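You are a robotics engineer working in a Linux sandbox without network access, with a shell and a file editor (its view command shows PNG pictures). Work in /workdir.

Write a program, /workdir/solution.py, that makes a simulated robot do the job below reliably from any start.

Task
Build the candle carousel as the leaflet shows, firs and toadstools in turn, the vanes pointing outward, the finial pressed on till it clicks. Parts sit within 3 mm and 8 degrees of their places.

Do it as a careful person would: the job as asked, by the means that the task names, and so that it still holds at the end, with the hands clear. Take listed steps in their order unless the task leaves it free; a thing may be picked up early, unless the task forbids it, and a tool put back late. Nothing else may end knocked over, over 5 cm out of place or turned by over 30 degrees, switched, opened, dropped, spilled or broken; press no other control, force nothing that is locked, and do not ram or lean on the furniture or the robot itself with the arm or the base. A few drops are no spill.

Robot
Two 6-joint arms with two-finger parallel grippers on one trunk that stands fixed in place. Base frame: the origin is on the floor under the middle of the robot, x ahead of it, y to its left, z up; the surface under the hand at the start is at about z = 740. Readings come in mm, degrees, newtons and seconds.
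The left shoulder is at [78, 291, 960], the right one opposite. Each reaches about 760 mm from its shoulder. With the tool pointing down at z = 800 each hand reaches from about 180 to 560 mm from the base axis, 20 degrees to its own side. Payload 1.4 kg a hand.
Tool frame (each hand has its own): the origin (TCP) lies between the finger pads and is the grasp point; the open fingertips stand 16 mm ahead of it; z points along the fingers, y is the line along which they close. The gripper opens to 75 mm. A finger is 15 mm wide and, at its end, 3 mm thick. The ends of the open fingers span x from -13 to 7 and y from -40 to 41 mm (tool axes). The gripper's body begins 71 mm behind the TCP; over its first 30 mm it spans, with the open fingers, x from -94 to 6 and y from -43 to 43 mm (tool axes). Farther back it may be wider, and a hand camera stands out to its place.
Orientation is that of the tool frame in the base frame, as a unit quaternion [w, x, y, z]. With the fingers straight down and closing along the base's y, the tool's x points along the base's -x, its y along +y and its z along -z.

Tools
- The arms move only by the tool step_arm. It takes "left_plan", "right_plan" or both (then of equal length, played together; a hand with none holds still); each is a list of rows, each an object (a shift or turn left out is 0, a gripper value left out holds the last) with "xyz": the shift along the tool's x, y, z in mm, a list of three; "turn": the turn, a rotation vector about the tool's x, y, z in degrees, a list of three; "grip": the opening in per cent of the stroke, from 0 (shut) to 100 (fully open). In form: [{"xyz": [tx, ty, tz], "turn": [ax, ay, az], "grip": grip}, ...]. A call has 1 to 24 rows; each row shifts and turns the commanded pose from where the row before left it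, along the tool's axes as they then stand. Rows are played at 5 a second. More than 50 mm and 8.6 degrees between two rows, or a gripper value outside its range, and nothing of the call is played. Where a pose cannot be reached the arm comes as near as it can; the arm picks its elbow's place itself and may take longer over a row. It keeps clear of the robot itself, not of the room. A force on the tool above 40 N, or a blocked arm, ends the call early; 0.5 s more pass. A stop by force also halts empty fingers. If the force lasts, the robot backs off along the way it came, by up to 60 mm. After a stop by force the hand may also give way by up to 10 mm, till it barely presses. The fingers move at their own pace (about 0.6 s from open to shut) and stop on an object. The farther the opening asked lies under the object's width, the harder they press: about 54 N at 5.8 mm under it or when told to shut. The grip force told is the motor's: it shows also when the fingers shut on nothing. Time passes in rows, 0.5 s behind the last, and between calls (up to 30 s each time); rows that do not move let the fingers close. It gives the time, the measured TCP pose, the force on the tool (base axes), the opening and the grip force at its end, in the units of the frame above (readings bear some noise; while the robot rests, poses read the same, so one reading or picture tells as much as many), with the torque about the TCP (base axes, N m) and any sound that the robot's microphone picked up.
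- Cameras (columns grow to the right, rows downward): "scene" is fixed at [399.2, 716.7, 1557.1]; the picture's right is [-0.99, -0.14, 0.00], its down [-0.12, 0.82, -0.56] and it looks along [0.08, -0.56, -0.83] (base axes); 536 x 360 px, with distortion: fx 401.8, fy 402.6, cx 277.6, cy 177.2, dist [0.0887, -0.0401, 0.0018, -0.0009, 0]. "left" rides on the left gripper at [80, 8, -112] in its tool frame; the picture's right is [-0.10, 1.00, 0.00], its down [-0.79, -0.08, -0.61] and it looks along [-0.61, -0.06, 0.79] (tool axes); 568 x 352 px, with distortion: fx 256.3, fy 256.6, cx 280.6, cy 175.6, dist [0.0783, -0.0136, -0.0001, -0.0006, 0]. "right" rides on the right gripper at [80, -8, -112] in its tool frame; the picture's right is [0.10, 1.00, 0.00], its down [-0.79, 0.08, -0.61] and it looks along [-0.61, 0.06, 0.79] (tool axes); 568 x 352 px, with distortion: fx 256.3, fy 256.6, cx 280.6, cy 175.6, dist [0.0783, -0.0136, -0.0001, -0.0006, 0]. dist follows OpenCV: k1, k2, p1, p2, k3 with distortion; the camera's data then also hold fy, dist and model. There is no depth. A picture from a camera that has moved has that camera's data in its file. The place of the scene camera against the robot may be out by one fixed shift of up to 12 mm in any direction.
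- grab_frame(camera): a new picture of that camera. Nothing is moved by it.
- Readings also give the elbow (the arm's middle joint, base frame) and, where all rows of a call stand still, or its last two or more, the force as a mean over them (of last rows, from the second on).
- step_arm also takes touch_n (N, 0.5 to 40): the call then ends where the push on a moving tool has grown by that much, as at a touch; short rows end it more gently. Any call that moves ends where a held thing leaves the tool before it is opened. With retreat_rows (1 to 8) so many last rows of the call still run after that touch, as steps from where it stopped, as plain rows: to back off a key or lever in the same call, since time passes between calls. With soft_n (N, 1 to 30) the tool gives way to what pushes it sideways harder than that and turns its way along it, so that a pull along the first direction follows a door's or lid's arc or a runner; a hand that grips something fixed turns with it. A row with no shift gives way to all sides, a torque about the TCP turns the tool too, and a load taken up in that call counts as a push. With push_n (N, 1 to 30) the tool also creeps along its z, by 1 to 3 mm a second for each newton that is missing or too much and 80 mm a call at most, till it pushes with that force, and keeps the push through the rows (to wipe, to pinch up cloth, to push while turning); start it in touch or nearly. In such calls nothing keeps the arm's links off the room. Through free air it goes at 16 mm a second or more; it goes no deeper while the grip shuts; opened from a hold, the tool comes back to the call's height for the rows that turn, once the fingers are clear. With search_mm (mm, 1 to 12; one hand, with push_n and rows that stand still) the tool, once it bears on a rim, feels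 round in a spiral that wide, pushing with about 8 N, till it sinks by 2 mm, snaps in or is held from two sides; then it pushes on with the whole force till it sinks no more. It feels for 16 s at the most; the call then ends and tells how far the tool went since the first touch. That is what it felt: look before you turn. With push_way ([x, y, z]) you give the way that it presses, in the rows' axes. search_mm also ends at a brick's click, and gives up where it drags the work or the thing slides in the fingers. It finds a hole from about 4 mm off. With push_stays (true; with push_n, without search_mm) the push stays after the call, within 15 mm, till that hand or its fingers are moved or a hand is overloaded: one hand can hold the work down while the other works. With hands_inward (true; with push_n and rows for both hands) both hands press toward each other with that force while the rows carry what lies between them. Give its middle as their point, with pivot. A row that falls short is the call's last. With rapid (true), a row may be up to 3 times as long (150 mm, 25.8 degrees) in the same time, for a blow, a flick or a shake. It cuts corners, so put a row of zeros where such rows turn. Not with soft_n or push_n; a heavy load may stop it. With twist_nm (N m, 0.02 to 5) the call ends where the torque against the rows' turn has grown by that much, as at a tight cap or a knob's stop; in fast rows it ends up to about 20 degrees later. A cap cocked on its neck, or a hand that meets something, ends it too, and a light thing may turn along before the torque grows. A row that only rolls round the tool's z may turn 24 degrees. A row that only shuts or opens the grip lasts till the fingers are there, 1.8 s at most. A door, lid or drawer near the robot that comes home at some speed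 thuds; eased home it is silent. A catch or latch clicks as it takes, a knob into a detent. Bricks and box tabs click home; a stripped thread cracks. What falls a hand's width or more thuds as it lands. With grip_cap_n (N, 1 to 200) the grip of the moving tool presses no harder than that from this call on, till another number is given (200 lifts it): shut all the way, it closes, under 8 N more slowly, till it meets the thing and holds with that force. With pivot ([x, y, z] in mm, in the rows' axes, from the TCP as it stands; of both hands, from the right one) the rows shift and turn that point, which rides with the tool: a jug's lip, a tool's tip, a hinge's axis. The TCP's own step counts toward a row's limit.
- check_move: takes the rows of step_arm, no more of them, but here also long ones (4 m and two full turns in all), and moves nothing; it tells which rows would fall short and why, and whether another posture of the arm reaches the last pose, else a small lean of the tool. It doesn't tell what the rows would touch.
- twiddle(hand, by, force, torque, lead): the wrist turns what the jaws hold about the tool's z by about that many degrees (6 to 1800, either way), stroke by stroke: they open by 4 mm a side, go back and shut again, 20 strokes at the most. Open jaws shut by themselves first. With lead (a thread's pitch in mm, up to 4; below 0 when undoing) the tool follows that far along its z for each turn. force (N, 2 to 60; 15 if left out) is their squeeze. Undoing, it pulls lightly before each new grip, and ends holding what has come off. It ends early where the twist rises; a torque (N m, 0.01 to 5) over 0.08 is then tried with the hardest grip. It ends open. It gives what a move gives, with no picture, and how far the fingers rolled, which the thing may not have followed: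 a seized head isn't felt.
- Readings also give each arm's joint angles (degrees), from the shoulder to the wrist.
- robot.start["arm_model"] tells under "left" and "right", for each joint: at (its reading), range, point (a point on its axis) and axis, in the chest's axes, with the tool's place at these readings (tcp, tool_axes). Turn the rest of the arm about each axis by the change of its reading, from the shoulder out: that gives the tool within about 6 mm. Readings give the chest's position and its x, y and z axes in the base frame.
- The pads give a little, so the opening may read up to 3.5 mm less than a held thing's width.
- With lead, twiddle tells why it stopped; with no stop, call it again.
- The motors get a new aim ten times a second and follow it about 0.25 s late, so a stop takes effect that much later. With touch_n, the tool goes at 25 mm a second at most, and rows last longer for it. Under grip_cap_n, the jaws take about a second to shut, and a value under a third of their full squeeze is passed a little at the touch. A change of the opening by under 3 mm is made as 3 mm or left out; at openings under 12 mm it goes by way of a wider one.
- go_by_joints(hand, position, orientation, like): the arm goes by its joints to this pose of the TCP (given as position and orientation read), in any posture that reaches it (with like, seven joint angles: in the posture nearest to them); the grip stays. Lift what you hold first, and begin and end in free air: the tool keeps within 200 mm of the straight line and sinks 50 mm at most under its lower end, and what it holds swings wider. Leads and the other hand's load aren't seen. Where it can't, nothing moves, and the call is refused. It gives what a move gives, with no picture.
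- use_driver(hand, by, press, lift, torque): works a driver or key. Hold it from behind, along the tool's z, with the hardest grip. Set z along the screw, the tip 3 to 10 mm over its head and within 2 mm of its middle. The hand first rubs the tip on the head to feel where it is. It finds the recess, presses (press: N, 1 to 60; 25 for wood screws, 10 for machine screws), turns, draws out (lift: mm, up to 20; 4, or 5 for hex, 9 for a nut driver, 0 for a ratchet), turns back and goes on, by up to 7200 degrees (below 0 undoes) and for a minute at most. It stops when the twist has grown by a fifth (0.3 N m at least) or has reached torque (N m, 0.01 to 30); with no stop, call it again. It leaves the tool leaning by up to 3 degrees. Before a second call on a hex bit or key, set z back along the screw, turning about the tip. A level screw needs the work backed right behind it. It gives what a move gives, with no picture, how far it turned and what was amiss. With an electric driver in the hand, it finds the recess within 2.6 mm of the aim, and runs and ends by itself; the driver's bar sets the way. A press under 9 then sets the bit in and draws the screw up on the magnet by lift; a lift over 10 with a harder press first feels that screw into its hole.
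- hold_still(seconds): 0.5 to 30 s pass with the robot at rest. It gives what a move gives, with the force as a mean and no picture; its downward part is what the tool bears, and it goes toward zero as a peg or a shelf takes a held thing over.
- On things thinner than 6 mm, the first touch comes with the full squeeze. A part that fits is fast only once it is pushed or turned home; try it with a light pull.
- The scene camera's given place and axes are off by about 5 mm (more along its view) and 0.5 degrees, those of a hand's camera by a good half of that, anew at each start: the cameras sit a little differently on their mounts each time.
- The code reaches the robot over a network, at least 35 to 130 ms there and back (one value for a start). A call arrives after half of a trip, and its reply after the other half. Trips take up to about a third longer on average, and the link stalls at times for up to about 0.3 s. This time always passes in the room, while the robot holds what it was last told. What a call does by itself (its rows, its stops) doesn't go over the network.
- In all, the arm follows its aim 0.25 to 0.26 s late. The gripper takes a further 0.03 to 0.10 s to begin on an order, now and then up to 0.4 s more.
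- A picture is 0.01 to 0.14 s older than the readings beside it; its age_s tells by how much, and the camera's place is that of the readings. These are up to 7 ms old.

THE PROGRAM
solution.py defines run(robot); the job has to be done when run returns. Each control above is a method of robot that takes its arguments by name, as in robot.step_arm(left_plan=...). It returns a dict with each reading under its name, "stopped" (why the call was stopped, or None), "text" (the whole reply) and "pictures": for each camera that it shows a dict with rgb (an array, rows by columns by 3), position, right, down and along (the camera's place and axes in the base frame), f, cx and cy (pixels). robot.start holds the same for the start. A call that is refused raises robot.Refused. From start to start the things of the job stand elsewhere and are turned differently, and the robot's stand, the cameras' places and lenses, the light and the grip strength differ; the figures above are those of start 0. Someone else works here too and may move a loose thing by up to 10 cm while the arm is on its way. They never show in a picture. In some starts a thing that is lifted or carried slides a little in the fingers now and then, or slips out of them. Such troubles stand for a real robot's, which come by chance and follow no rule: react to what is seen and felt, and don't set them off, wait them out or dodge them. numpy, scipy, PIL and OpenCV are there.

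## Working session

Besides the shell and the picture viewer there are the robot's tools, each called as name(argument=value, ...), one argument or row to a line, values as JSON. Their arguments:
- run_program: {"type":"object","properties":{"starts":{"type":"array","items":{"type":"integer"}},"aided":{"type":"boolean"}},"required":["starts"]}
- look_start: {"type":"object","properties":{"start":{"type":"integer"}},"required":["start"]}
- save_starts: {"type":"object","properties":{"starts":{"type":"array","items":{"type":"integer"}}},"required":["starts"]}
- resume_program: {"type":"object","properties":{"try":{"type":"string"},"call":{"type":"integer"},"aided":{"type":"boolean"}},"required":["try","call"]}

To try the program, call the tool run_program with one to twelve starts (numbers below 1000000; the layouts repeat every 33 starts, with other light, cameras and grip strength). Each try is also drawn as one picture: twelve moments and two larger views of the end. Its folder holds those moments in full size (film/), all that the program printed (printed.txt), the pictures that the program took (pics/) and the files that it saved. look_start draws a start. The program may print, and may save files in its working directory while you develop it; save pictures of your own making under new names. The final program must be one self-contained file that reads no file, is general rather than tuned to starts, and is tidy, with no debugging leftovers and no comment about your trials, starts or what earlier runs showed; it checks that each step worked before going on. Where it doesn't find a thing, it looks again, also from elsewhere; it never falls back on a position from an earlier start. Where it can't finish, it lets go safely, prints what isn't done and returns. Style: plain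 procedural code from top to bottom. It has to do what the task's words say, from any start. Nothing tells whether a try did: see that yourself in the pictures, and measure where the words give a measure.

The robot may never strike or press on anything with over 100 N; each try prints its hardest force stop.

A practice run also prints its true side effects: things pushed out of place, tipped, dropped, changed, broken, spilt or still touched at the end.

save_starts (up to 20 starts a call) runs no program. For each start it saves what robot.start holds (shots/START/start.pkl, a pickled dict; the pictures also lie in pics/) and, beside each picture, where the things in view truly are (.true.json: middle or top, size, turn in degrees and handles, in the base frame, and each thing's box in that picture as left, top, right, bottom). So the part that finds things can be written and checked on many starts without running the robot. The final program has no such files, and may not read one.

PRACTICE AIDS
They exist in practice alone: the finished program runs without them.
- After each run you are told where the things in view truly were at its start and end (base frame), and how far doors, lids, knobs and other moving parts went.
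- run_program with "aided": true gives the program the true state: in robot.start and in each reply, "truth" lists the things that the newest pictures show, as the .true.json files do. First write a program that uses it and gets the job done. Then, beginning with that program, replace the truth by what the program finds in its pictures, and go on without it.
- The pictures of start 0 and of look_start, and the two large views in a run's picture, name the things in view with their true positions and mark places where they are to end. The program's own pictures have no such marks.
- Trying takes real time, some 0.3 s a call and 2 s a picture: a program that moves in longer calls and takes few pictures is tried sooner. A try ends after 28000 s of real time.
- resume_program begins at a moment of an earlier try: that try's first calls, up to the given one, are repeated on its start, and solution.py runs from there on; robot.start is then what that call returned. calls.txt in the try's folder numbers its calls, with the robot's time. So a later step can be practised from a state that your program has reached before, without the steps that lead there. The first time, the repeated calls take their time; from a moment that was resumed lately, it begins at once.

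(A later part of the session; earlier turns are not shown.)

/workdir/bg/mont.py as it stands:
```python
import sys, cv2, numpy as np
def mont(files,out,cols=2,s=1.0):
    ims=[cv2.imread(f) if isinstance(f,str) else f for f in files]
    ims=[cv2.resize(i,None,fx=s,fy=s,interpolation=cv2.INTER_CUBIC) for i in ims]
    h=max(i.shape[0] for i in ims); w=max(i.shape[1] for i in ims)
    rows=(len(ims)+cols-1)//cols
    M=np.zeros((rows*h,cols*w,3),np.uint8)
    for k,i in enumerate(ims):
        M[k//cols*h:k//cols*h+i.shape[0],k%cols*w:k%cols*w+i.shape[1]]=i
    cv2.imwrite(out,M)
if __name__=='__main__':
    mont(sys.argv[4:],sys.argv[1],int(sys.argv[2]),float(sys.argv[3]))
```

```bash
cd /workdir; ls; wc -l src/*.py; cat sm.sh ll.sh pp.sh build.sh solution.py
```

```text
__pycache__
ba.py
ba27.pkl
bg
build.sh
cal27.pkl
cal27.py
cams10.pkl
cams27.pkl
cams27b.pkl
ck16.pkl
crop.py
cs.py
dev.py
ds
ds.py
e1.py
e2.py
e3.py
e4.py
e5.py
ex.py
exp.py
geo.json
geo0.json
harness.py
kin.py
lg.py
lib.py
ll.sh
mk.py
mont.py
old
pics
pp.sh
runs
shots
sm.sh
solution.py
src
start0
sub.py
t.py
t10.py
t11.py
t12.py
t13.py
t2.py
t3.py
t4.py
t5.py
t6.py
t7.py
t8.py
t9.py
td.py
tk.py
tp.py
tr.py
tr2.py
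tv.py
tv2.py
v
vane_views.pkl
vis.py
   233 src/a_base.py
   119 src/b_models.py
   184 src/c_vision.py
   107 src/d_arm.py
   293 src/e_move.py
   223 src/f_look.py
   352 src/g_find.py
   257 src/h_plan.py
   244 src/i_track.py
   304 src/j_steps.py
   126 src/k_run.py
  2442 total
#!/bin/bash
# ./sm.sh RUN : one summary per start of a batch
for d in /workdir/runs/$1_start*; do echo "== $(basename $d) $(grep -- ' -- ' $d/log.txt | tail -1) $(grep END $d/log.txt)"; grep -E "SETBACK|CRASH|Error|STOP| turn |survey" $d/log.txt | cut -c1-${W:-130} | head -${N:-14}; done
#!/bin/bash
# ./ll.sh START [from_call [to_call]] : the newest log of a start without the quiet lines
d=$(ls -d /workdir/runs/*_start$1 | tail -1); grep -v '^\.' $d/log.txt | awk -v a=${2:-0} -v b=${3:-99999} '{n=$1+0} ($1 !~ /^[0-9]+$/) || (n>=a && n<=b)' | cut -c1-${W:-200}
#!/bin/bash
# ./pp.sh START pattern... : montage of debug pictures
d=$(ls -d /workdir/runs/*_start$1 | tail -1); shift; f=""; for p in "$@"; do f="$f $(ls $d/dbg*$p*.png)"; done; echo $f | sed "s#$d/##g"; python3 /workdir/mont.py /workdir/v/a.png 1 ${SC:-0.8} $f
#!/bin/bash
cat /workdir/src/[a-z]_*.py > /workdir/lib.py
import sys; sys.path.insert(0,'/workdir')
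import harness
def run(robot):
    harness.main(robot)
```

```bash
cd /workdir; cat src/a_base.py src/b_models.py src/c_vision.py
```

```text
"""Builds the candle carousel with two arms and their hand cameras.

All poses are 4 x 4 matrices in the kit's frame: its origin is on the mat under the middle of the carousel's base,
x points away from the robot and z up. Lengths are in mm and angles in degrees.
"""
import cv2
import numpy as np
from scipy.spatial import ConvexHull, cKDTree
from scipy.spatial.transform import Rotation

X, Y, UP = np.eye(3)
RANDOM = np.random.default_rng(0)


class Bag:
    """A plain record of named values."""

    def __init__(self, **values):
        vars(self).update(values)


class Setback(Exception):
    """A step that didn't work. The job goes on from the state that it left."""


# ---------------------------------------------------------------- poses

def norm(v):
    return np.linalg.norm(v, axis=-1)


def unit(v):
    v = np.asarray(v, float)
    return v / np.maximum(norm(v), 1e-12)[..., None]


def angle(a, b):
    return np.degrees(np.arccos(np.clip((unit(a) * unit(b)).sum(-1), -1, 1)))


def frame(shift=(0, 0, 0), R=np.eye(3)):
    T = np.zeros(np.broadcast_shapes(np.shape(shift)[:-1], np.shape(R)[:-2]) + (4, 4))
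    T[..., :3, :3], T[..., :3, 3], T[..., 3, 3] = R, shift, 1
    return T


def turn(vector):
    """The pure rotation about a rotation vector."""
    vector = np.array(vector, float)
    R = Rotation.from_rotvec(vector.reshape(-1, 3), degrees=True).as_matrix()
    return frame(R=R.reshape(vector.shape + (3,)))


def tilt(a, b):
    """The least rotation that takes one direction to another."""
    return turn(unit(np.cross(a, b)) * angle(a, b)[..., None])


def spin(degrees, axis=UP):
    return turn(np.multiply.outer(degrees, axis))


def turn_vector(T):
    return Rotation.from_matrix(T[..., :3, :3].reshape(-1, 3, 3)).as_rotvec(degrees=True).reshape(T.shape[:-2] + (3,))


def inv(T):
    R = np.swapaxes(T[..., :3, :3], -1, -2)
    return frame(-(R @ T[..., :3, 3:])[..., 0], R)


def apply(T, points):
    points = np.asarray(points, float)
    if points.ndim == 1:
        return T[..., :3, :3] @ points + T[..., :3, 3]
    return points @ np.swapaxes(T[..., :3, :3], -1, -2) + T[..., None, :3, 3]


def nudged(T, step, pivot=(0, 0, 0)):
    """The pose shifted and turned by a six-vector in the outer axes, about one of its own points."""
    centre = apply(T, pivot)
    return frame(centre + step[..., :3]) @ turn(step[..., 3:]) @ frame(-centre) @ T


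def offset(T, goal, pivot=(0, 0, 0)):
    """The six-vector that nudges a pose onto a goal."""
    return np.concatenate([apply(goal, pivot) - apply(T, pivot), turn_vector(goal @ inv(T))], -1)


def grid(*values):
    """All combinations of the values, one array for each."""
    return [a.ravel() for a in np.meshgrid(*values, indexing='ij')]


# ---------------------------------------------------------------- shapes
# A shape has convex solids, for hiding and collisions, and samples of its edges, for matching with pictures.
# An edge sample is a row: point, tangent, the normals of the faces to its left and right, their materials,
# whether it shows from the front too, and its length.

WOOD, MAT, RED, GREEN, WHITE, GOLD, DARK, ANY, PALE, BRIGHT = range(10)


def ring(radius, count, z=0, phase=0):
    a = np.radians(phase) + np.arange(count) * 2 * np.pi / count
    return np.c_[radius * np.cos(a), radius * np.sin(a), np.full(count, float(z))]


def rectangle(length, width):
    return np.array([(-length, -width), (length, -width), (length, width), (-length, width)]) / 2


def pieces_along(length, step):
    return max(1, int(round(length / step)))


def edge(a, b, normals, materials, shows, step):
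    count = pieces_along(norm(b - a), step)
    rest = np.r_[unit(b - a), np.ravel(normals), materials, shows, norm(b - a) / count]
    return np.c_[a + np.outer((np.arange(count) + 0.5) / count, b - a), np.tile(rest, (count, 1))]


def piece(edges=(), solids=()):
    return Bag(edges=np.concatenate([np.zeros((0, 16)), *edges]), solids=list(solids))


def lathe(profile, materials, step=1.5):
    """A turned body. The profile runs upward as (radius, height); materials has one entry for each band."""
    profile = np.array([(0, profile[0][1]), *profile, (0, profile[-1][1])], float)
    materials = np.broadcast_to(materials, len(profile) - 1)
    along = unit(np.diff(profile, axis=0))
    edges, solids = [], []

    def normals(band, count, phase=0):
        return ring(along[band, 1], count, -along[band, 0], phase)

    for k, ((r0, z0), (r1, z1)) in enumerate(zip(profile, profile[1:])):
        if k and r0:
            count = max(16, pieces_along(2 * np.pi * r0, step))
            shows = along[k] @ along[k - 1] < 0.75 or materials[k] != materials[k - 1]
            rest = np.tile([materials[k], materials[k - 1], shows, 2 * np.pi * r0 / count], (count, 1))
            edges.append(np.c_[ring(r0, count, z0), ring(1, count, 0, 90), normals(k, count), normals(k - 1, count), rest])
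        if z1 > z0:
            length = np.hypot(r1 - r0, z1 - z0)
            count = pieces_along(length, step)
            rest = np.c_[ring(along[k, 0], 40, along[k, 1]), normals(k, 40, -4.5), normals(k, 40, 4.5),
                         np.tile([materials[k], materials[k], 0, length / count], (40, 1))]
            for share in (np.arange(count) + 0.5) / count:
                edges.append(np.c_[ring(r0 + share * (r1 - r0), 40, z0 + share * (z1 - z0)), rest])
            sides = 12 if max(r0, r1) < 20 else 24
            solids.append(np.r_[ring(r0, sides, z0), ring(r1, sides, z1)])
    return piece(edges, solids)


def prism(outline, z0, z1, top=WOOD, side=WOOD, step=2.0):
    """An upright prism over a convex outline that runs anticlockwise."""
    low, high = (np.c_[np.asarray(outline)[:, :2], np.full(len(outline), z)] for z in (z0, z1))
    out = np.cross(unit(low - np.roll(low, 1, 0)), UP)
    edges = []
    for k in range(len(low)):
        edges += [edge(high[k - 1], high[k], (UP, out[k]), (top, side), 1, step),
                  edge(low[k - 1], low[k], (out[k], -UP), (side, top), 1, step),
                  edge(low[k - 1], high[k - 1], (out[k - 1], out[k]), (side, side), out[k - 1] @ out[k] < 0.6, step)]
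    return piece(edges, [np.r_[low, high]])


def loft(sections, material, step=1.5):
    """A body through convex cross-sections that run anticlockwise as seen from the last one."""
    here = np.array(sections, float)
    ahead = np.roll(here, -1, 1)
    sides = unit(np.cross(ahead[1:] - here[:-1], here[1:] - ahead[:-1]))
    end = np.broadcast_to(unit(np.cross(here[0, 1] - here[0, 0], here[0, 2] - here[0, 1])), sides[:1].shape)
    faces = np.concatenate([-end, sides, end])
    edges = []
    for i, k in np.ndindex(here.shape[:2]):
        edges.append(edge(here[i, k], ahead[i, k], (faces[i + 1, k], faces[i, k]), (material, material), 0, step))
        if i:
            edges.append(edge(here[i - 1, k], here[i, k], (faces[i, k - 1], faces[i, k]), (material, material), 0, step))
    return piece(edges, [np.r_[a, b] for a, b in zip(here, here[1:])])


def patch(outline, z, inside, outside, facing=1):
    """A hole or a print in a level face that looks up (1) or down (-1)."""
    corners = np.c_[np.asarray(outline)[::facing, :2], np.full(len(outline), z)]
    return piece([edge(corners[k - 1], corners[k], [facing * UP] * 2, (inside, outside), 1, 1.2)
                  for k in range(len(corners))])


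def hole(diameter, z, outside=WOOD, facing=1):
    return patch(ring(diameter / 2 / np.cos(np.pi / 16), 16), z, DARK, outside, facing)


def placed(body, T):
    edges = body.edges.copy()
    edges[:, :3] = apply(T, edges[:, :3])
    edges[:, 3:12] = (edges[:, 3:12].reshape(-1, 3, 3) @ T[:3, :3].T).reshape(-1, 9)
    return Bag(edges=edges, solids=[apply(T, solid) for solid in body.solids])


def at(x, y, z=0):
    return frame((x, y, z))


def block(xs, ys, zs):
    return np.transpose(grid(xs, ys, zs)).astype(float)


def skin(solids, step=2.5):
    """Points about so far apart on the surface of solids."""
    faces = np.concatenate([solid[ConvexHull(solid).simplices] for solid in solids])
    area = norm(np.cross(faces[:, 1] - faces[:, 0], faces[:, 2] - faces[:, 0])) / 2
    faces = np.repeat(faces, np.ceil(4 * area / step ** 2).astype(int), axis=0)
    points = np.r_[np.concatenate(solids), np.einsum('nk,nkj->nj', RANDOM.dirichlet([1, 1, 1], len(faces)), faces)]
    return points[np.unique(np.round(points / step), axis=0, return_index=True)[1]]


def shape(*pieces, flat=()):
    """Joins pieces into one shape; those under flat add their edges only."""
    solids = [solid for p in pieces for solid in p.solids]
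    hulls = [np.unique(ConvexHull(solid).equations.round(4), axis=0) for solid in solids]
    most = max(map(len, hulls))
    middles = np.array([(solid.min(0) + solid.max(0)) / 2 for solid in solids])
    corners = np.concatenate(solids)
    centre = (corners.min(0) + corners.max(0)) / 2
    return Bag(edges=np.concatenate([p.edges for p in (*pieces, *flat)]), solids=solids, skin=skin(solids),
               planes=np.array([hull[np.arange(most) % len(hull)] for hull in hulls]), middles=middles,
               radii=np.array([norm(solid - middle).max() for solid, middle in zip(solids, middles)]),
               corners=corners[ConvexHull(corners).vertices], middle=centre, radius=norm(corners - centre).max())


def gap_to(body, points):
    """About how far the nearest of the points is outside a shape."""
    points = points[norm(points - body.middle) < body.radius + 10]
    return (body.planes[..., :3] @ points.T + body.planes[..., 3:]).max(1).min(initial=10)


# ---------------------------------------------------------------- the kit, its parts and the grippers

TABLE_Z = -9.0
MAT_X, MAT_Y = (-213.3, 115.6), (-399.6, 399.6)
BASE_TOP = 17.7
CUPS = ring(76.15, 4, 0, 45)
PILLAR_HOLES = [at(0, -68), at(0, 68)]
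FIGURE_RACK = [at(-63.3, y) for y in (184, 238, 292, 346)]
VANE_BLOCKS = [at(x, y) for x in (-63.3, 2.7, 68.7) for y in (-165.2, -285.2)]
CANDLE_RACK = [at(-163.3, y) for y in (-75, -25, 25, 75)]
PILLAR_RACK = [at(36.7, y, 1) for y in (297, 353)]
SPINDLE_BLOCK = at(36.7, 200)


def kit_shape():
    cup = [lathe([(10.35, BASE_TOP), (10.35, 29.7)], GOLD), hole(13.9, 29.7, GOLD)]
    vane_block = [prism(rectangle(20, 20), 0, 14), patch(rectangle(6.1, 6.1), 14, DARK, WOOD)]
    return shape(
        prism(ring(95.3 / np.cos(np.pi / 8), 8, 0, 22.5), 0, BASE_TOP, WOOD, ANY),
        lathe([(7.8, BASE_TOP), (7.8, 29.6)], GOLD), hole(5.4, 29.6, GOLD),
        *[placed(p, frame(place)) for p in cup for place in CUPS],
        *[placed(hole(7.6, BASE_TOP), T) for T in PILLAR_HOLES],
        *[placed(prism(rectangle(10, 50), 0, 5), spin(a) @ at(101, 0)) for a in (0, 90, 180, 270)],
        placed(prism(rectangle(24.2, 210), 0, 10), at(-63.3, 265)), *[placed(hole(6.1, 10), T) for T in FIGURE_RACK],
        placed(prism(rectangle(40, 40), 0, 20), SPINDLE_BLOCK), placed(hole(6.3, 20), SPINDLE_BLOCK),
        placed(prism(rectangle(28, 200), 0, 10), at(-163.3, 0)), placed(lathe([(2.5, 0), (2.5, 12)], WOOD), at(-153.3, -190)),
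        placed(prism(rectangle(26.2, 90), 0, 14), at(36.7, 325)),
        *[placed(p, T) for p in vane_block for T in VANE_BLOCKS],
        flat=[prism(block(MAT_X, MAT_Y, 0)[[0, 2, 3, 1]], TABLE_Z, 0, MAT, ANY, step=4)])


def turntable_shape():
    profile = [(1.3, 0), (2.87, 2), (2.87, 26), (48, 26), (48, 33.8), (8.8, 33.8), (6.9, 40),
               (6.9, 80.2), (4.4, 85), (2.87, 85), (2.87, 148), (1.3, 150)]
    return shape(lathe(profile, [GOLD] * 3 + [RED, RED, WHITE] + [WOOD] * 4 + [GOLD] * 3),
                 *[placed(hole(5.6, 33.8, WHITE), frame(place)) for place in ring(33, 4)])


def fir_shape():
    profile = [(2, 0), (2.66, 1), (2.66, 7.5), (5.8, 7.5), (5.8, 18.1), (12.2, 18.1), (6.9, 30.2), (10.2, 30.2),
               (5, 41.2), (7.7, 41.2), (0.4, 54.4)]
    return shape(lathe(profile, [ANY] * 5 + [GREEN] * 7))


def toadstool_shape():
    profile = [(2, 0), (2.66, 1), (2.66, 7.4), (7, 7.4), (6.9, 27.5), (12.4, 27.5), (12.4, 30.2), (11.4, 32),
               (9.3, 36), (5.3, 38.8), (0.5, 40)]
    return shape(lathe(profile, [ANY] * 3 + [WHITE] * 2 + [RED] * 7))


def pillar_shape():
    return shape(lathe([(2.5, 0), (3.4, 1), (3.4, 13), (8.5, 13), (8.5, 24.6), (5.6, 31), (7.3, 45), (7.55, 60),
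                        (7.3, 77), (5.5, 92), (7.95, 98.2), (7.95, 107.7), (2.88, 107.7), (2.88, 118.8),
                        (2.2, 119.8)], WOOD))


def candle_shape():
    return shape(lathe([(5.9, 0), (6.9, 1.5), (6.9, 56), (1.1, 64)], RED))


def beam_shape():
    half = np.array([(78, -9), (81, -6), (81, 6), (78, 9)])
    holes = [placed(hole(diameter, z, RED, facing), at(x, 0))
             for x, diameter in ((-68, 6.25), (0, 7.2), (68, 6.25)) for z, facing in ((9, 1), (0, -1))]
    return shape(prism(np.r_[half, -half], 0, 9, RED, RED), *holes)


def hub_shape():
    profile = [(7, 0), (7, 12), (37, 12), (37, 24), (7, 24), (5, 40), (2.6, 40), (2.6, 47), (1.9, 48)]
    socket = patch(rectangle(6.16, 6.16), 24, DARK, WOOD)
    return shape(lathe(profile, [WOOD, WOOD, RED, RED] + [WOOD] * 6),
                 *[placed(socket, spin(a) @ at(28, 0)) for a in range(0, 360, 60)])


BLADE = at(0, 0, 20.15) @ spin(25.2, X)


def vane_shape():
    half = np.array([(5.8, -4.4), (24.1, -11.1), (66, -18), (73.1, -11)])
    blade = prism(np.r_[half, [(75, 0)], half[::-1] * (1, -1)], -0.95, 0.95, WOOD, ANY)
    star = ring(8, 10, 0, 90) * np.tile([1, 0.47], 5)[:, None] + 56 * X
    peg = loft([np.c_[rectangle(side, side), [z] * 4] for side, z in ((3.9, 2), (5.9, 3.3), (5.9, 13.4))], WOOD, 1)
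    prints = [patch(star, 0.95 * facing, RED, WOOD, facing) for facing in (1, -1)]
    return shape(peg, prism(rectangle(11.5, 11.5), 13.4, 27, step=1), *[placed(p, BLADE) for p in (blade, *prints)])


BALL = 9.6


def finial_shape():
    a = np.linspace(-np.arcsin(BALL / 11.7), 1.48, 16)
    return shape(lathe(11.7 * np.c_[np.cos(a), np.sin(a) - np.sin(a[0])], GOLD), hole(5.7, 0, GOLD, -1))


def finger_shape(side):
    """One finger in the tool's frame with the gripper shut."""
    sections = [[(far, side * inner, z), (7.8, side * inner, z), (7.8, side * outer, z),
                 (far, side * (inner + 2.5), z)][::side]
                for z, far, inner, outer in ((-55.5, -78.8, 1.9, 24.3), (-36, -51.3, 2.7, 16.5),
                                             (-12.9, -29.4, 0.7, 6.8), (13.6, -4.6, -0.45, 2.15))]
    return shape(loft(sections, DARK), piece(solids=[block((-97, 8), (0, side * 28), (-72, -55))]))


def palm_shape():
    """The gripper's body, the wrist and the camera on its stalk, in the tool's frame."""
    wrist = np.r_[ring(36, 8, -200), ring(36, 8, -100)] - 44 * X
    return shape(piece(solids=[block((-97, 8), (-52, 52), (-101, -65)), wrist, block((-20, 80), (-16, 16), (-136, -116)),
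                               block((72, 104), (-24, 24), (-138, -106))]))


KIT = kit_shape()
SHAPES = dict(turntable=turntable_shape(), fir=fir_shape(), toadstool=toadstool_shape(), pillar=pillar_shape(),
              candle=candle_shape(), beam=beam_shape(), hub=hub_shape(), vane=vane_shape(), finial=finial_shape())
COUNTS = dict(turntable=1, fir=2, toadstool=2, pillar=2, candle=4, beam=1, hub=1, vane=6, finial=1)
FINGERS = {side: finger_shape(side) for side in (-1, 1)}
PALM = palm_shape()
STAND = shape(piece(solids=[block((-90, 163), (-420, 420), (800, 858))]))


# ---------------------------------------------------------------- matching shapes with pictures
# A node is a pose relative to its parent (or to the kit), with or without a shape.

def node(T, parent=None, shape=None, **more):
    return Bag(T=np.array(T, float), parent=parent, shape=shape, **more)


def world(n):
    return n.T if n.parent is None else world(n.parent) @ n.T


def set_world(n, T):
    n.T = T if n.parent is None else inv(world(n.parent)) @ T


def lineage(n):
    return [] if n is None else [id(n)] + lineage(n.parent)


def project(view, points):
    """Pixels of points that are given in the camera's frame."""
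    xy = np.clip(points[..., :2] / np.maximum(points[..., 2:], 1), -1.6, 1.6)
    x, y = xy[..., 0], xy[..., 1]
    k1, k2, p1, p2 = view.distortion[:4]
    r = np.minimum(x * x + y * y, 2.6)
    gain = 1 + k1 * r + k2 * r * r
    return np.stack([x * gain + 2 * p1 * x * y + p2 * (r + 2 * x * x),
                     y * gain + p1 * (r + 2 * y * y) + 2 * p2 * x * y], -1) * view.focal + view.centre


def pixels(view, points):
    return project(view, apply(inv(world(view.camera)), points))


def in_picture(view, uv, margin=4):
    return ((uv > margin) & (uv < view.size - 1 - margin)).all(-1)


def rays(view, uv):
    matrix = np.r_[np.c_[np.diag(view.focal), view.centre], [UP]]
    xy = cv2.undistortPoints(np.array(uv, float).reshape(-1, 1, 2), matrix, view.distortion)[:, 0]
    return unit(np.c_[xy, np.ones(len(xy))]) @ world(view.camera)[:3, :3].T


def eye(view):
    return world(view.camera)[:3, 3]


def sample(image, uv):
    return cv2.remap(image, uv.astype(np.float32), None, cv2.INTER_LINEAR, borderMode=cv2.BORDER_REPLICATE)


def hidden(origin, points, body, grow):
    """Which of the points a body, grown by so much, hides from the origin."""
    back = inv(world(body))
    origin = apply(back, origin)
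    ways = apply(back, points) - origin
    lengths, ways = norm(ways), unit(ways)
    middles, radii = body.shape.middles - origin, body.shape.radii + grow
    along = ways @ middles.T
    ray, solid = np.nonzero(((middles ** 2).sum(1) - along ** 2 < radii ** 2) & (along - radii < lengths[:, None]))
    planes = body.shape.planes[solid]
    slope = np.einsum('nfj,nj->nf', planes[..., :3], ways[ray])
    meet = (grow - planes[..., :3] @ origin - planes[..., 3]) / np.where(abs(slope) < 1e-9, 1e-9, slope)
    enter, leave = np.where(slope < 0, meet, 0).max(1), np.where(slope < 0, 1e9, meet).min(1)
    result = np.zeros(len(points), bool)
    result[ray[(enter > 0) & (enter < leave) & (enter < lengths[ray] - 0.2 - 4 * max(grow, 0))]] = True
    return result


def in_sight(origin, points, bodies, own=None):
    seen = np.ones(len(points), bool)
    ways = unit(points - origin)
    for body in bodies:
        middle = apply(world(body), body.shape.middle) - origin
        near = seen & (middle @ middle - (ways @ middle) ** 2 < (body.shape.radius + 3) ** 2)
        if near.any():
            seen[near] = ~hidden(origin, points[near], body, -0.15 if body is own else getattr(body, 'doubt', 0.3))
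    return seen


def contour(view, body, scene, spacing=2.0):
    """The visible edge samples of a body in a view, about so many pixels apart."""
    edges = body.shape.edges
    to_camera = inv(world(view.camera)) @ world(body)
    to_eye = unit(inv(to_camera)[:3, 3] - edges[:, :3])
    left, right = (to_eye * edges[:, 6:9]).sum(1), (to_eye * edges[:, 9:12]).sum(1)
    index = np.nonzero(((left > 0) != (right > 0)) | ((edges[:, 14] > 0) & (left > 0.12) & (right > 0.12)))[0]
    points = apply(to_camera, edges[index, :3])
    uv = project(view, points)
    tangent = 5 * (project(view, points + 0.2 * edges[index, 3:6] @ to_camera[:3, :3].T) - uv)
    usable = (points[:, 2] > 15) & in_picture(view, uv)
    run = np.cumsum(np.minimum(norm(tangent) * edges[index, 15] * usable, spacing)) / spacing
    usable &= np.diff(np.floor(np.r_[0, run + 1e-6])) > 0
    usable[usable] = in_sight(eye(view), apply(world(body), edges[index[usable], :3]), [*view.blockers, *scene], body)
    index, tangent = index[usable], unit(tangent[usable])
    return Bag(view=view, body=body, index=index, points=edges[index, :3], uv=uv[usable],
               normal=np.c_[-tangent[:, 1], tangent[:, 0]],
               left=np.where(left[index] > 0, edges[index, 12], ANY).astype(int),
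               right=np.where(right[index] > 0, edges[index, 13], ANY).astype(int))


def nearby_edges(line, reach):
    """The likeliest picture edges across each sample of a contour: offsets in pixels, and scores from 0 to 1."""
    view, normal = line.view, line.normal[:, None]
    steps = np.arange(-reach - 2, reach + 2.01, 0.5)
    across = line.uv[:, None] + normal * steps[:, None]
    colours = sum(sample(view.image, across + k * normal[..., ::-1] * (1, -1)) for k in (-1, 0, 1)) / 3
    change = colours[:, 5:-3] - colours[:, 3:-5]
    grey = change.mean(2)
    slope = np.sqrt(grey ** 2 + 3 * ((change - grey[..., None]) ** 2).sum(2))
    before, here, after = slope[:, :-2], slope[:, 1:-1], slope[:, 2:]
    contrast = here / (0.06 * colours[:, 5:-5].mean(2) + 3)
    scores = np.where((here >= before) & (here > after), contrast ** 2 / (1 + contrast ** 2), 0)
    if view.likeness is not None:
        for material, side in ((line.left, -1), (line.right, 1)):
            u, v = np.clip(np.round(across[:, 5:-5] + side * 1.8 * normal).astype(int), 0, view.size - 1).T
            scores = scores * (0.3 + 0.7 / 255 * view.likeness[material, v, u].T)
    offsets = steps[5:-5] + 0.25 * (before - after) / np.minimum(before - 2 * here + after, -1e-6)
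    best = np.argsort(-scores, axis=1)[:, :4]
    return np.take_along_axis(offsets, best, 1), np.take_along_axis(scores, best, 1)


def spread(shift, tilt, T=np.eye(4)):
    """The covariance of a pose that is known within so many mm and degrees along the axes of T."""
    axes = np.kron(np.eye(2), T[:3, :3])
    return axes @ np.diag(np.r_[shift * np.ones(3), tilt * np.ones(3)] ** 2) @ axes.T


def loose(n, covariance, pivot=(0, 0, 0)):
    """Lets a fit move a node from where it is now."""
    return Bag(node=n, weight=np.linalg.inv(covariance), pivot=pivot, prior=n.T.copy())


def fit(pairs, unknowns, scene, widths=(4, 2, 1.2), noise=1.5):
    """Moves the loose nodes until the edges of the (view, body) pairs lie on those of the pictures.

    The widths say how many pixels off the edges may be in each round. Returns the contours, each with how well
    its samples match, and the weight matrix of the result.
    """
    slots = {id(u.node): slice(6 * k, 6 * k + 6) for k, u in enumerate(unknowns)}
    size = 6 * len(unknowns)
    for width in widths:
        lines = [contour(view, body, scene, 2 if width < 2.5 else 3) for view, body in pairs]
        lines = [line for line in lines if len(line.uv) > 2]
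        for line in lines:
            line.offsets, line.scores = nearby_edges(line, int(np.ceil(2 * width + 1)))
        for sigma in width * np.array([1, 1, 0.8, 0.65]):
            weight, pull = np.zeros((size, size)), np.zeros(size)
            pivots = {id(u.node): apply(world(u.node), u.pivot) for u in unknowns}
            for u in unknowns:
                slot = slots[id(u.node)]
                weight[slot, slot] = u.weight
                pull[slot] = u.weight @ offset(world(u.node), world(node(u.prior, u.node.parent)), u.pivot)
            for line in lines:
                camera, places = world(line.view.camera), apply(world(line.body), line.points)
                seen = apply(inv(camera), places)
                misses = line.offsets - ((project(line.view, seen) - line.uv) * line.normal).sum(1)[:, None]
                odds = line.scores * np.exp(-0.5 * (misses / sigma) ** 2)
                line.match = odds.max(1)
                odds /= odds.sum(1, keepdims=True) + 0.15
                line.trust = odds.sum(1) / (noise * max(1, 0.7 * sigma)) ** 2
                line.miss = (odds * misses).sum(1) / (odds.sum(1) + 1e-9)
                gain = line.normal * line.view.focal / seen[:, 2:]
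                line.way = np.c_[gain, -(gain * seen[:, :2]).sum(1) / seen[:, 2]] @ camera[:3, :3].T
                line.slopes = np.zeros((len(places), size))
                moving = lineage(line.body)
                for key in (set(moving) ^ set(lineage(line.view.camera))) & set(slots):
                    slope = np.c_[line.way, np.radians(np.cross(places - pivots[key], line.way))]
                    line.slopes[:, slots[key]] = slope if key in moving else -slope
                weight += line.slopes.T * line.trust @ line.slopes
                pull += line.slopes.T * line.trust @ line.miss
            step = np.linalg.solve(weight, pull) if size else pull
            for u in sorted(unknowns, key=lambda u: -len(lineage(u.node))):
                set_world(u.node, nudged(world(u.node), step[slots[id(u.node)]], u.pivot))
    return lines, weight


def agreement(lines, body=None):
    """How well the contours (of one body) match their pictures, from 0 to 1, and how many samples say so."""
    match = np.concatenate([[]] + [line.match for line in lines if body is None or line.body is body])
    return match.sum() / max(len(match), 1), len(match)
```

```bash
cd /workdir; cat src/d_arm.py src/e_move.py
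```

```text
# ---------------------------------------------------------------- the arms
# Joints are counted from the pose with the upper arm upright and the rest pointing straight ahead.

JOINT_LIMITS = np.array([(-115, 115), (-75, 110), (-60, 79), (-83, 83), (-72, 72), (-112, 112)])
UPPER_ARM, FOREARM, WRIST_LINK = 264.0, np.array([245.0, 0, 60]), 74.0
FLANGE = at(166.3, 0, -44) @ spin(90, Y)


def links(q):
    """The frames of the shoulder, the elbow, the forearm's end, the wrist and the tool on the arm's foot."""
    shoulder = spin(q[..., 0]) @ at(20, 0) @ spin(q[..., 1], Y)
    elbow = shoulder @ at(0, 0, UPPER_ARM) @ spin(q[..., 2], Y)
    end = elbow @ frame(FOREARM) @ spin(q[..., 3], Y)
    wrist = end @ at(WRIST_LINK, 0) @ spin(q[..., 4])
    return shoulder, elbow, end, wrist, wrist @ spin(q[..., 5], X) @ FLANGE


def solve_joints(tool):
    """The joint angles for poses of the tool on the arm's foot; NaN where the arm is too short."""
    wrist = tool @ inv(FLANGE)
    x, y, z = np.moveaxis(wrist[..., :3, 3], -1, 0)
    heading = np.arctan2(y, x)
    R = spin(-np.degrees(heading)) @ wrist
    slope = np.arctan2(-R[..., 2, 0], R[..., 0, 0])
    out, up = np.hypot(x, y) - 20 - WRIST_LINK * np.cos(slope), z + WRIST_LINK * np.sin(slope)
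    length = norm(FOREARM)
    with np.errstate(invalid='ignore'):
        bend = np.arccos((out ** 2 + up ** 2 - UPPER_ARM ** 2 - length ** 2) / (2 * UPPER_ARM * length))
    lean = np.arctan2(out, up) - np.arctan2(length * np.sin(bend), UPPER_ARM + length * np.cos(bend))
    elbow = bend - np.arctan2(FOREARM[0], FOREARM[2])
    return np.degrees(np.stack([heading, lean, elbow, slope - lean - elbow, np.arcsin(np.clip(R[..., 1, 0], -1, 1)),
                                np.arctan2(-R[..., 1, 2], R[..., 1, 1])], -1))


def joint_room(q):
    """How many degrees the tightest joint has left; below zero where the pose is out of reach."""
    return np.nan_to_num(np.minimum(q - JOINT_LIMITS[:, 0], JOINT_LIMITS[:, 1] - q).min(-1), nan=-99)


def read_pose(reply, name):
    w, x, y, z = reply[name + '_orientation']
    return frame(reply[name + '_position'], Rotation.from_quat([x, y, z, w]).as_matrix())


def new_hand(start, name, side):
    """All that is known about one arm.

    q and aim are its read and its commanded joints; origin is its foot in the kit's frame; errors are the offsets
    of its joints and of that origin, learned from the sightings of the kit; fix is what the last sighting left over.
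    """
    picture = start['pictures'][name]
    axes = Rotation.from_matrix(np.transpose([picture['right'], picture['down'], picture['along']])).as_matrix()
    foot = frame(np.add(start['chest position'], (60, 300 * side, 0)))
    q = solve_joints(inv(foot) @ read_pose(start, name))
    return Bag(name=name, side=side, foot=foot, q=q, aim=q.copy(), gap=start[name + '_finger_gap'], held=None,
               mount=inv(read_pose(start, name)) @ frame(picture['position'], axes), origin=at(-480, -70, -749) @ foot,
               errors=np.zeros(12), doubt=np.diag(ERROR_SPREAD ** 2), sightings=[], fix=np.eye(4),
               shunned=[], greys=[np.array([-0.015, 0.035, -0.02])])


# ---------------------------------------------------------------- where the hands truly are

ERROR_SPREAD = np.array([3, 3, 3, 3, 3, 3, 60, 60, 15, 0.4, 0.4, 5])
UNEXPLAINED = np.diag([1.0] * 3 + [0.22] * 3) ** 2


def modelled_pose(hand, q, errors):
    return nudged(hand.origin, errors[..., 6:]) @ links(q + errors[..., :6])[-1]


def tool_pose(hand, q=None):
    return modelled_pose(hand, hand.q if q is None else q, hand.errors) @ hand.fix


def joints_for(hand, tool):
    return solve_joints(inv(nudged(hand.origin, hand.errors[6:])) @ tool @ inv(hand.fix)) - hand.errors[:6]


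def error_slopes(hand, q):
    """The modelled poses for rows of joints, and how they change with each of the arm's errors."""
    poses = modelled_pose(hand, q[:, None], hand.errors + 0.01 * np.eye(13, 12, -1))
    return poses[:, 0], np.swapaxes(offset(poses[:, :1], poses[:, 1:]), 1, 2) / 0.01


def learn_errors(hand, tool, weight):
    """Adds a sighting of the tool's true pose and fits the arm's errors to all sightings."""
    hand.sightings.append((hand.q, tool, weight @ np.linalg.inv(np.eye(6) + UNEXPLAINED @ weight)))
    q, tools, weights = map(np.array, zip(*hand.sightings))
    for _ in range(3):
        poses, slopes = error_slopes(hand, q)
        misses = offset(poses, tools)
        trust = weights / (1 + np.einsum('ni,nij,nj->n', misses, weights, misses) / 200)[:, None, None]
        hand.doubt = np.linalg.inv(np.einsum('nia,nij,njb->ab', slopes, trust, slopes) + np.diag(ERROR_SPREAD ** -2.0))
        hand.errors = hand.errors + hand.doubt @ (np.einsum('nia,nij,nj->a', slopes, trust, misses)
                                                  - hand.errors / ERROR_SPREAD ** 2)
    hand.fix = inv(modelled_pose(hand, hand.q, hand.errors)) @ tool


def other(job, hand):
    return next(h for h in job.hands if h is not hand)


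def gripper_nodes(hand, tool, doubt):
    fingers = [node(at(0, side * hand.gap / 2), tool, FINGERS[side], doubt=doubt) for side in (-1, 1)]
    return [*fingers, node(np.eye(4), tool, PALM, doubt=doubt)]


# ---------------------------------------------------------------- keeping clear of things

def thinned(points, step):
    """Fewer of a gripper's points: so far apart near the fingertips, and wider with the distance from them."""
    level = np.round(np.log2(1 + norm(points) / 30))[:, None]
    return points[np.unique(np.c_[np.round(points / step / 2 ** level), level], axis=0, return_index=True)[1]]


GRIPPER = RANDOM.permutation([(*point, side) for side, body in ((-1, FINGERS[-1]), (1, FINGERS[1]), (0, PALM))
                              for point in thinned(body.skin, 2.5)])
ARM_RADIUS = 55
STAND_POINTS = skin([block((80, 166), (-430, 430), (800, 860))], 8)


def leaflet_on(ends, back):
    """A search tree over the face of the leaflet, from the two ends of its foot and the way it leans."""
    along, up = grid(np.linspace(0, 1, 80), np.arange(0, 300, 6))
    return cKDTree(ends[0] + np.outer(along, ends[1] - ends[0]) + np.outer(up, UP + 0.33 * back))


def gripper_points(gap, stride=1):
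    """Points on a gripper with one gap or several, and how much room each of them needs."""
    return GRIPPER[::stride, :3] + np.multiply.outer(gap, GRIPPER[::stride, 3:] / 2 * Y), 1.5 + norm(GRIPPER[::stride, :3]) / 16


def body_points(hand, q, gap, load=None, stride=1):
    """Points on a hand, its load and (the last ten) its arm for rows of joints, and the room that each needs."""
    points, needs = gripper_points(gap, stride)
    load = np.zeros((0, 3)) if load is None else load[::stride]
    _, elbow, _, wrist, tool = (nudged(hand.origin, hand.errors[6:]) @ link for link in links(q + hand.errors[:6]))
    groups = [apply(tool @ hand.fix, points), apply(tool @ hand.fix, load),
              apply(elbow, np.outer(np.linspace(0, 1, 7), FOREARM)), apply(wrist, block(0, 0, (0, 45, 80)))]
    return np.concatenate(groups, 1), np.r_[needs, [1.5] * len(load), [ARM_RADIUS] * 10]


def own_room(q):
    """How much room the hand and its camera have beside their own upper arm."""
    shoulder, *_, tool = links(q)
    points = apply(inv(shoulder) @ tool, [(104, 24, -122), (104, -24, -122), (0, 0, 10)])
    return norm(points - np.clip(points[..., 2:], -80, UPPER_ARM) * UP).min(-1) - ARM_RADIUS


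def floor_height(points):
    """The height of the mat, or of the table beside it."""
    x, y = points[..., 0], points[..., 1]
    return np.where((x > MAT_X[0] - 3) & (x < MAT_X[1] + 3) & (abs(y) < MAT_Y[1] + 3), 0, TABLE_Z)


def surroundings(job, hand, ignore=(), partner=(0,)):
    """Search trees over what a hand must not touch, each with the extra room it needs.

    The other arm counts where it is, lowered by each of the heights under partner.
    """
    things = [apply(world(part), part.shape.skin) for part in job.parts
              if part is not hand.held and part not in ignore]
    fixed = [KIT.skin[KIT.skin[:, 2] > 1], job.leaflet.data, apply(job.stand.T, STAND_POINTS)]
    clouds = [(np.concatenate(fixed + things), 0)]
    if partner:
        second = other(job, hand)
        points = body_points(second, second.q[None], second.gap)[0] - np.outer(partner, UP)[:, None]
        clouds += [(points[:, :-10].reshape(-1, 3), 28), (points[:, -10:].reshape(-1, 3), ARM_RADIUS + 20)]
    return [Bag(tree=cKDTree(cloud, balanced_tree=False), extra=extra, low=cloud.min(0), high=cloud.max(0))
            for cloud, extra in clouds]


def room(around, points, needs, enough=10):
    """For each row of points the least room, up to enough, that they have beyond their needs."""
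    spare = points[..., 2] - floor_height(points) - (needs - 2)
    for cloud in around:
        reach = needs + cloud.extra + enough
        near = ((points > cloud.low - reach[:, None]) & (points < cloud.high + reach[:, None])).all(-1)
        for group in (near & (needs < 6), near & (needs >= 6) & (needs < 30), near & (needs >= 30)):
            if group.any():
                column = np.nonzero(group)[1]
                distance = cloud.tree.query(points[group], distance_upper_bound=reach[column].max())[0]
                spare[group] = np.minimum(spare[group], distance - needs[column] - cloud.extra)
    return np.minimum(spare.min(-1), enough)


def load_points(hand):
    return None if hand.held is None else apply(hand.held.T, hand.held.shape.skin[::3])


def between(a, b, step):
    """Rows of joints from a to b, about so many mm apart at the hand, that start and end gently."""
    poses = links(a + np.linspace(0, 1, 9)[:, None] * (b - a))[-1]
    steps = offset(poses[:-1], poses[1:])
    length = 8 * np.maximum(norm(steps[:, :3]), 5 * norm(steps[:, 3:])).max()
    share = np.linspace(0, 1, int(1.5 * length / step) + 2)[1:, None]
    return a + share ** 2 * (3 - 2 * share) * (b - a)


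# ---------------------------------------------------------------- moving

def record(job, reply):
    for hand in job.hands:
        hand.q = solve_joints(inv(hand.foot) @ read_pose(reply, hand.name))
        hand.gap, hand.force = reply[hand.name + '_finger_gap'], np.array(reply[hand.name + '_force'])
        hand.tool = node(tool_pose(hand))
        if hand.held is not None:
            hand.held.parent = hand.tool
    return reply


def forget(job, part):
    """Drops a part, and what it carries, from the known ones, and notes where to look for it."""
    for rider in riders(job, part):
        forget(job, rider)
    job.parts.remove(part)
    job.last_seen = apply(world(part), part.shape.middle)
    for hand in job.hands:
        hand.held = None if hand.held is part else hand.held


def riders(job, wheel):
    return [part for part in job.parts if part.parent is wheel]


def regain(job, hand):
    """Gives the arm a known aim again, just above where it stands, after a call that ended early."""
    aim = joints_for(hand, at(0, 0, 3) @ tool_pose(hand))
    hand.aim = np.clip(aim if joint_room(aim) > -4 else hand.q, *(JOINT_LIMITS + (1, -1)).T)
    pose = hand.foot @ links(hand.aim)[-1]
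    try:
        record(job, job.robot.go_by_joints(hand=hand.name, position=pose[:3, 3].tolist(),
                                           orientation=np.roll(Rotation.from_matrix(pose[:3, :3]).as_quat(), 1).tolist()))
    except job.robot.Refused:
        hand.aim = hand.q.copy()


def row_size(a, b):
    """The step between two rows of joints, as a share of the longest that is allowed."""
    step = offset(links(a)[-1], links(b)[-1])
    return max(norm(step[:3]) / 47, norm(step[3:]) / 8.1)


def play(job, hand, path):
    """Commands rows of joints. Returns whether they were all played."""
    path = [q for a, b in zip([hand.aim, *path], path)
            for q in np.linspace(a, b, 2 if row_size(a, b) < 1 else int(1.3 * row_size(a, b)) + 2)[1:]]
    for first in range(0, len(path), 24):
        poses = links(np.array([hand.aim, *path[first:first + 24]]))[-1]
        steps = inv(poses[:-1]) @ poses[1:]
        plan = [dict(xyz=step[:3, 3].tolist(), turn=turn_vector(step).tolist()) for step in steps]
        reply = record(job, job.robot.step_arm(**{hand.name + '_plan': plan}))
        hand.aim = np.array(path[first + len(plan) - 1])
        job.clicked |= 'snap' in reply['text'] or 'click' in reply['text']
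        if reply['stopped'] or 'out of reach' in reply['text']:
            DEBUG('STOP', hand.name, reply['stopped'], odd(reply))  #DEV
            regain(job, hand)
            return False
    return True


def waysides(hand, q):
    """Rows of joints by which a hand may leave a pose, or come to it."""
    tool = tool_pose(hand, q)
    outward = unit(tool[:3, 3] * (1, 1, 0))
    poses = [at(0, 0, lift) @ tool for lift in (50, 100, 170)]
    poses += [at(0, 0, 20) @ tool @ at(0, 0, -60), frame(40 * outward + 60 * UP) @ tool, frame(50 * outward + 10 * UP) @ tool]
    tucked = [q + share * (np.r_[q[0], REST[1:]] - q) for share in (0.4, 1)]
    return [q] + [way for way in [*joints_for(hand, np.array(poses)), *tucked] if joint_room(way) > -2]


def way_out(hand, q, spare, is_free):
    """Rows of joints that lead from a pose to ever more room, found by trying short moves at random."""
    chain = [q]
    for size in (8, 14, 24, 40):
        tool = tool_pose(hand, chain[-1])
        drift = RANDOM.dirichlet((1, 1), 80) @ [UP, -tool[:3, 2]]
        steps = RANDOM.normal(size=(80, 6)) * size * (0.5, 0.5, 0.5, 0.2, 0.2, 0.2) + np.c_[size * drift, 0 * drift]
        rows = joints_for(hand, nudged(tool, steps))
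        rows = rows[joint_room(rows) > min(-2, joint_room(q))]
        roomiest = rows[np.argsort(-spare(rows, 60, 5))[:6]] if len(rows) else []
        chain += next(([row] for row in roomiest if is_free(chain[-1], row, 0)), [])
    return chain


def route(job, hand, goal, around=None):
    """Corners of a free way from where the hand is to the goal's joints, or None. A roomy way is preferred."""
    around = around or surroundings(job, hand)
    load, ends, known = load_points(hand), np.array([hand.q, goal]), {}

    def spare(q, enough=15, stride=1):
        return np.minimum(room(around, *body_points(hand, q, hand.gap, load, stride), enough), own_room(q))

    def is_free(a, b, growth):
        key = (a.tobytes(), b.tobytes(), growth)
        if key not in known:
            path = between(a, b, 18)
            distances = norm(links(path)[-1][:, None, :3, 3] - links(ends)[-1][:, :3, 3])
            wanted = np.minimum(12, (least + growth * distances).min(1))
            known[key] = all((spare(path[k::4]) >= wanted[k::4] - 1).all() for k in range(min(4, len(path))))
        return known[key]

    least = spare(ends)
    for growth in (0.2, 0.03, 0, 0, 0):
        out, back = ([end] if growth else way_out(hand, end, spare, is_free) for end in ends)
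        ways = [[a, b] for a in waysides(hand, out[-1]) for b in waysides(hand, back[-1])]
        ways += [[a, REST * (hand.side * share, 1, 1, 1, 1, 1), b] for a, b in ways for share in (-3, 1)]
        for way in sorted(ways, key=lambda way: norm(np.diff([out[-1], *way, back[-1]], axis=0)).sum() + 5 * len(way)):
            corners = [*out, *way, *back[::-1]]
            legs = [(a, b) for a, b in zip(corners, corners[1:]) if norm(a - b) > 1e-6]
            if all(known.get((a.tobytes(), b.tobytes(), growth), True) for a, b in legs) and all(
                    is_free(a, b, growth) for a, b in legs):
                return [b for a, b in legs]
    return None


REST = np.array([8.0, -18, 12, 75, 0, 0])


def follow(job, hand, corners, step=36):
    path = [q for a, b in zip([hand.aim, *corners], corners) for q in between(a, b, step)]
    return play(job, hand, path)


def travel(job, hand, goal):
    """Goes to the goal's joints by a free way."""
    corners = route(job, hand, goal) if joint_room(goal) > -4 else None
    if corners is None or not follow(job, hand, corners):
        hand.shunned.append(np.nan_to_num(goal))
        raise Setback(f'the {hand.name} hand did not get to its goal')


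def rest(job, hand):
    hand.fix = np.eye(4)
    if norm(hand.aim - REST * (hand.side, 1, 1, 1, 1, 1)) > 1:
        travel(job, hand, REST * (hand.side, 1, 1, 1, 1, 1))


def set_grip(job, hand, gap):
    record(job, job.robot.step_arm(**{hand.name + '_plan': [dict(grip=float(np.clip(gap / 0.75, 0, 100)))]}))


LAG = np.array([0.25, 0.5, 0.45, 0.35, 0.4, 0.3])
SHAKE = np.array([0.3, 0.7, -0.5, 0.5, -0.45, 0.35])


def line_to(hand, goal, rows, pivot=(0, 0, 0)):
    """Rows of joints that take the tool straight to a pose."""
    start = tool_pose(hand)
    return joints_for(hand, nudged(start, np.linspace(0, 1, rows + 1)[1:, None] * offset(start, goal, pivot), pivot))


def glide(job, hand, goal, step=8):
    """Moves straight to a pose, with each joint aimed ahead by what its friction makes it lag."""
    way = offset(tool_pose(hand), goal)
    path = line_to(hand, goal, int(max(norm(way[:3]), 4 * norm(way[3:])) / step) + 2)
    if joint_room(path).min() < -4:
        return False
    return play(job, hand, path + LAG * np.clip((path[-1] - hand.q) / 0.15, -1, 1))


def shaken(path, first, last):
    """A path with a fading tremble on it, which frees the joints from their friction."""
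    sizes = np.minimum(np.linspace(first, last, len(path)), 0.95 / row_size(path[0] - SHAKE, path[0] + SHAKE))
    return path + (sizes * (-1) ** np.arange(len(path)))[:, None] * SHAKE


def run_up(hand, goal, way, tremble):
    """Rows of joints that tremble a way off a pose and then come to it briskly, which ends alike each time."""
    line = joints_for(hand, frame(np.outer(np.linspace(1, 0, 4 if norm(way) < 15 else 7), way)) @ goal)
    if joint_room(line).min() < -4:
        raise Setback(f'the {hand.name} hand cannot reach its goal')
    lead = LAG * np.clip((line[-1] - line[0]) / 0.15, -1, 1)
    return np.r_[line[:1], shaken(np.tile(line[0], (23 - len(line), 1)), tremble, 1), line[:1], line[1:] + lead]


def sink(job, hand, depth, rows, tremble=0):
    """Lowers the hand's aim, so that it pushes on where it can't follow."""
    path = hand.aim + np.linspace(0, 1, rows + 1)[1:, None] * (joints_for(hand, at(0, 0, -depth) @ tool_pose(hand)) - hand.q)
    ending = shaken(np.tile(path[-1], (8, 1)), tremble, 0) if tremble else path[:0]
    if joint_room(path[-1]) < -9 or not play(job, hand, np.r_[shaken(path, tremble, tremble), ending]):
        raise Setback(f'the {hand.name} hand was stopped on its way down')


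STIFFNESS = np.array([80, 80, 80, 10, 10, 10]) * np.pi / 180


def strain_for(q, force):
    """How many degrees beyond where they stand the joints are aimed to push straight down with a force."""
    heights = links(q[..., None, :] + 0.01 * np.eye(7, 6, -1))[-1][..., 2, 3]
    return force * np.degrees(heights[..., :1] - heights[..., 1:]) / 10 / STIFFNESS


def press(job, hand, aim):
    """Moves the aim of a hand that bears on something, with a fading tremble."""
    path = np.r_[np.linspace(hand.aim, aim, 7)[1:], np.tile(aim, (8, 1))]
    if joint_room(aim) < -9 or not play(job, hand, shaken(path, 2.5, 0)):
        raise Setback(f'the {hand.name} hand cannot push any harder')
```

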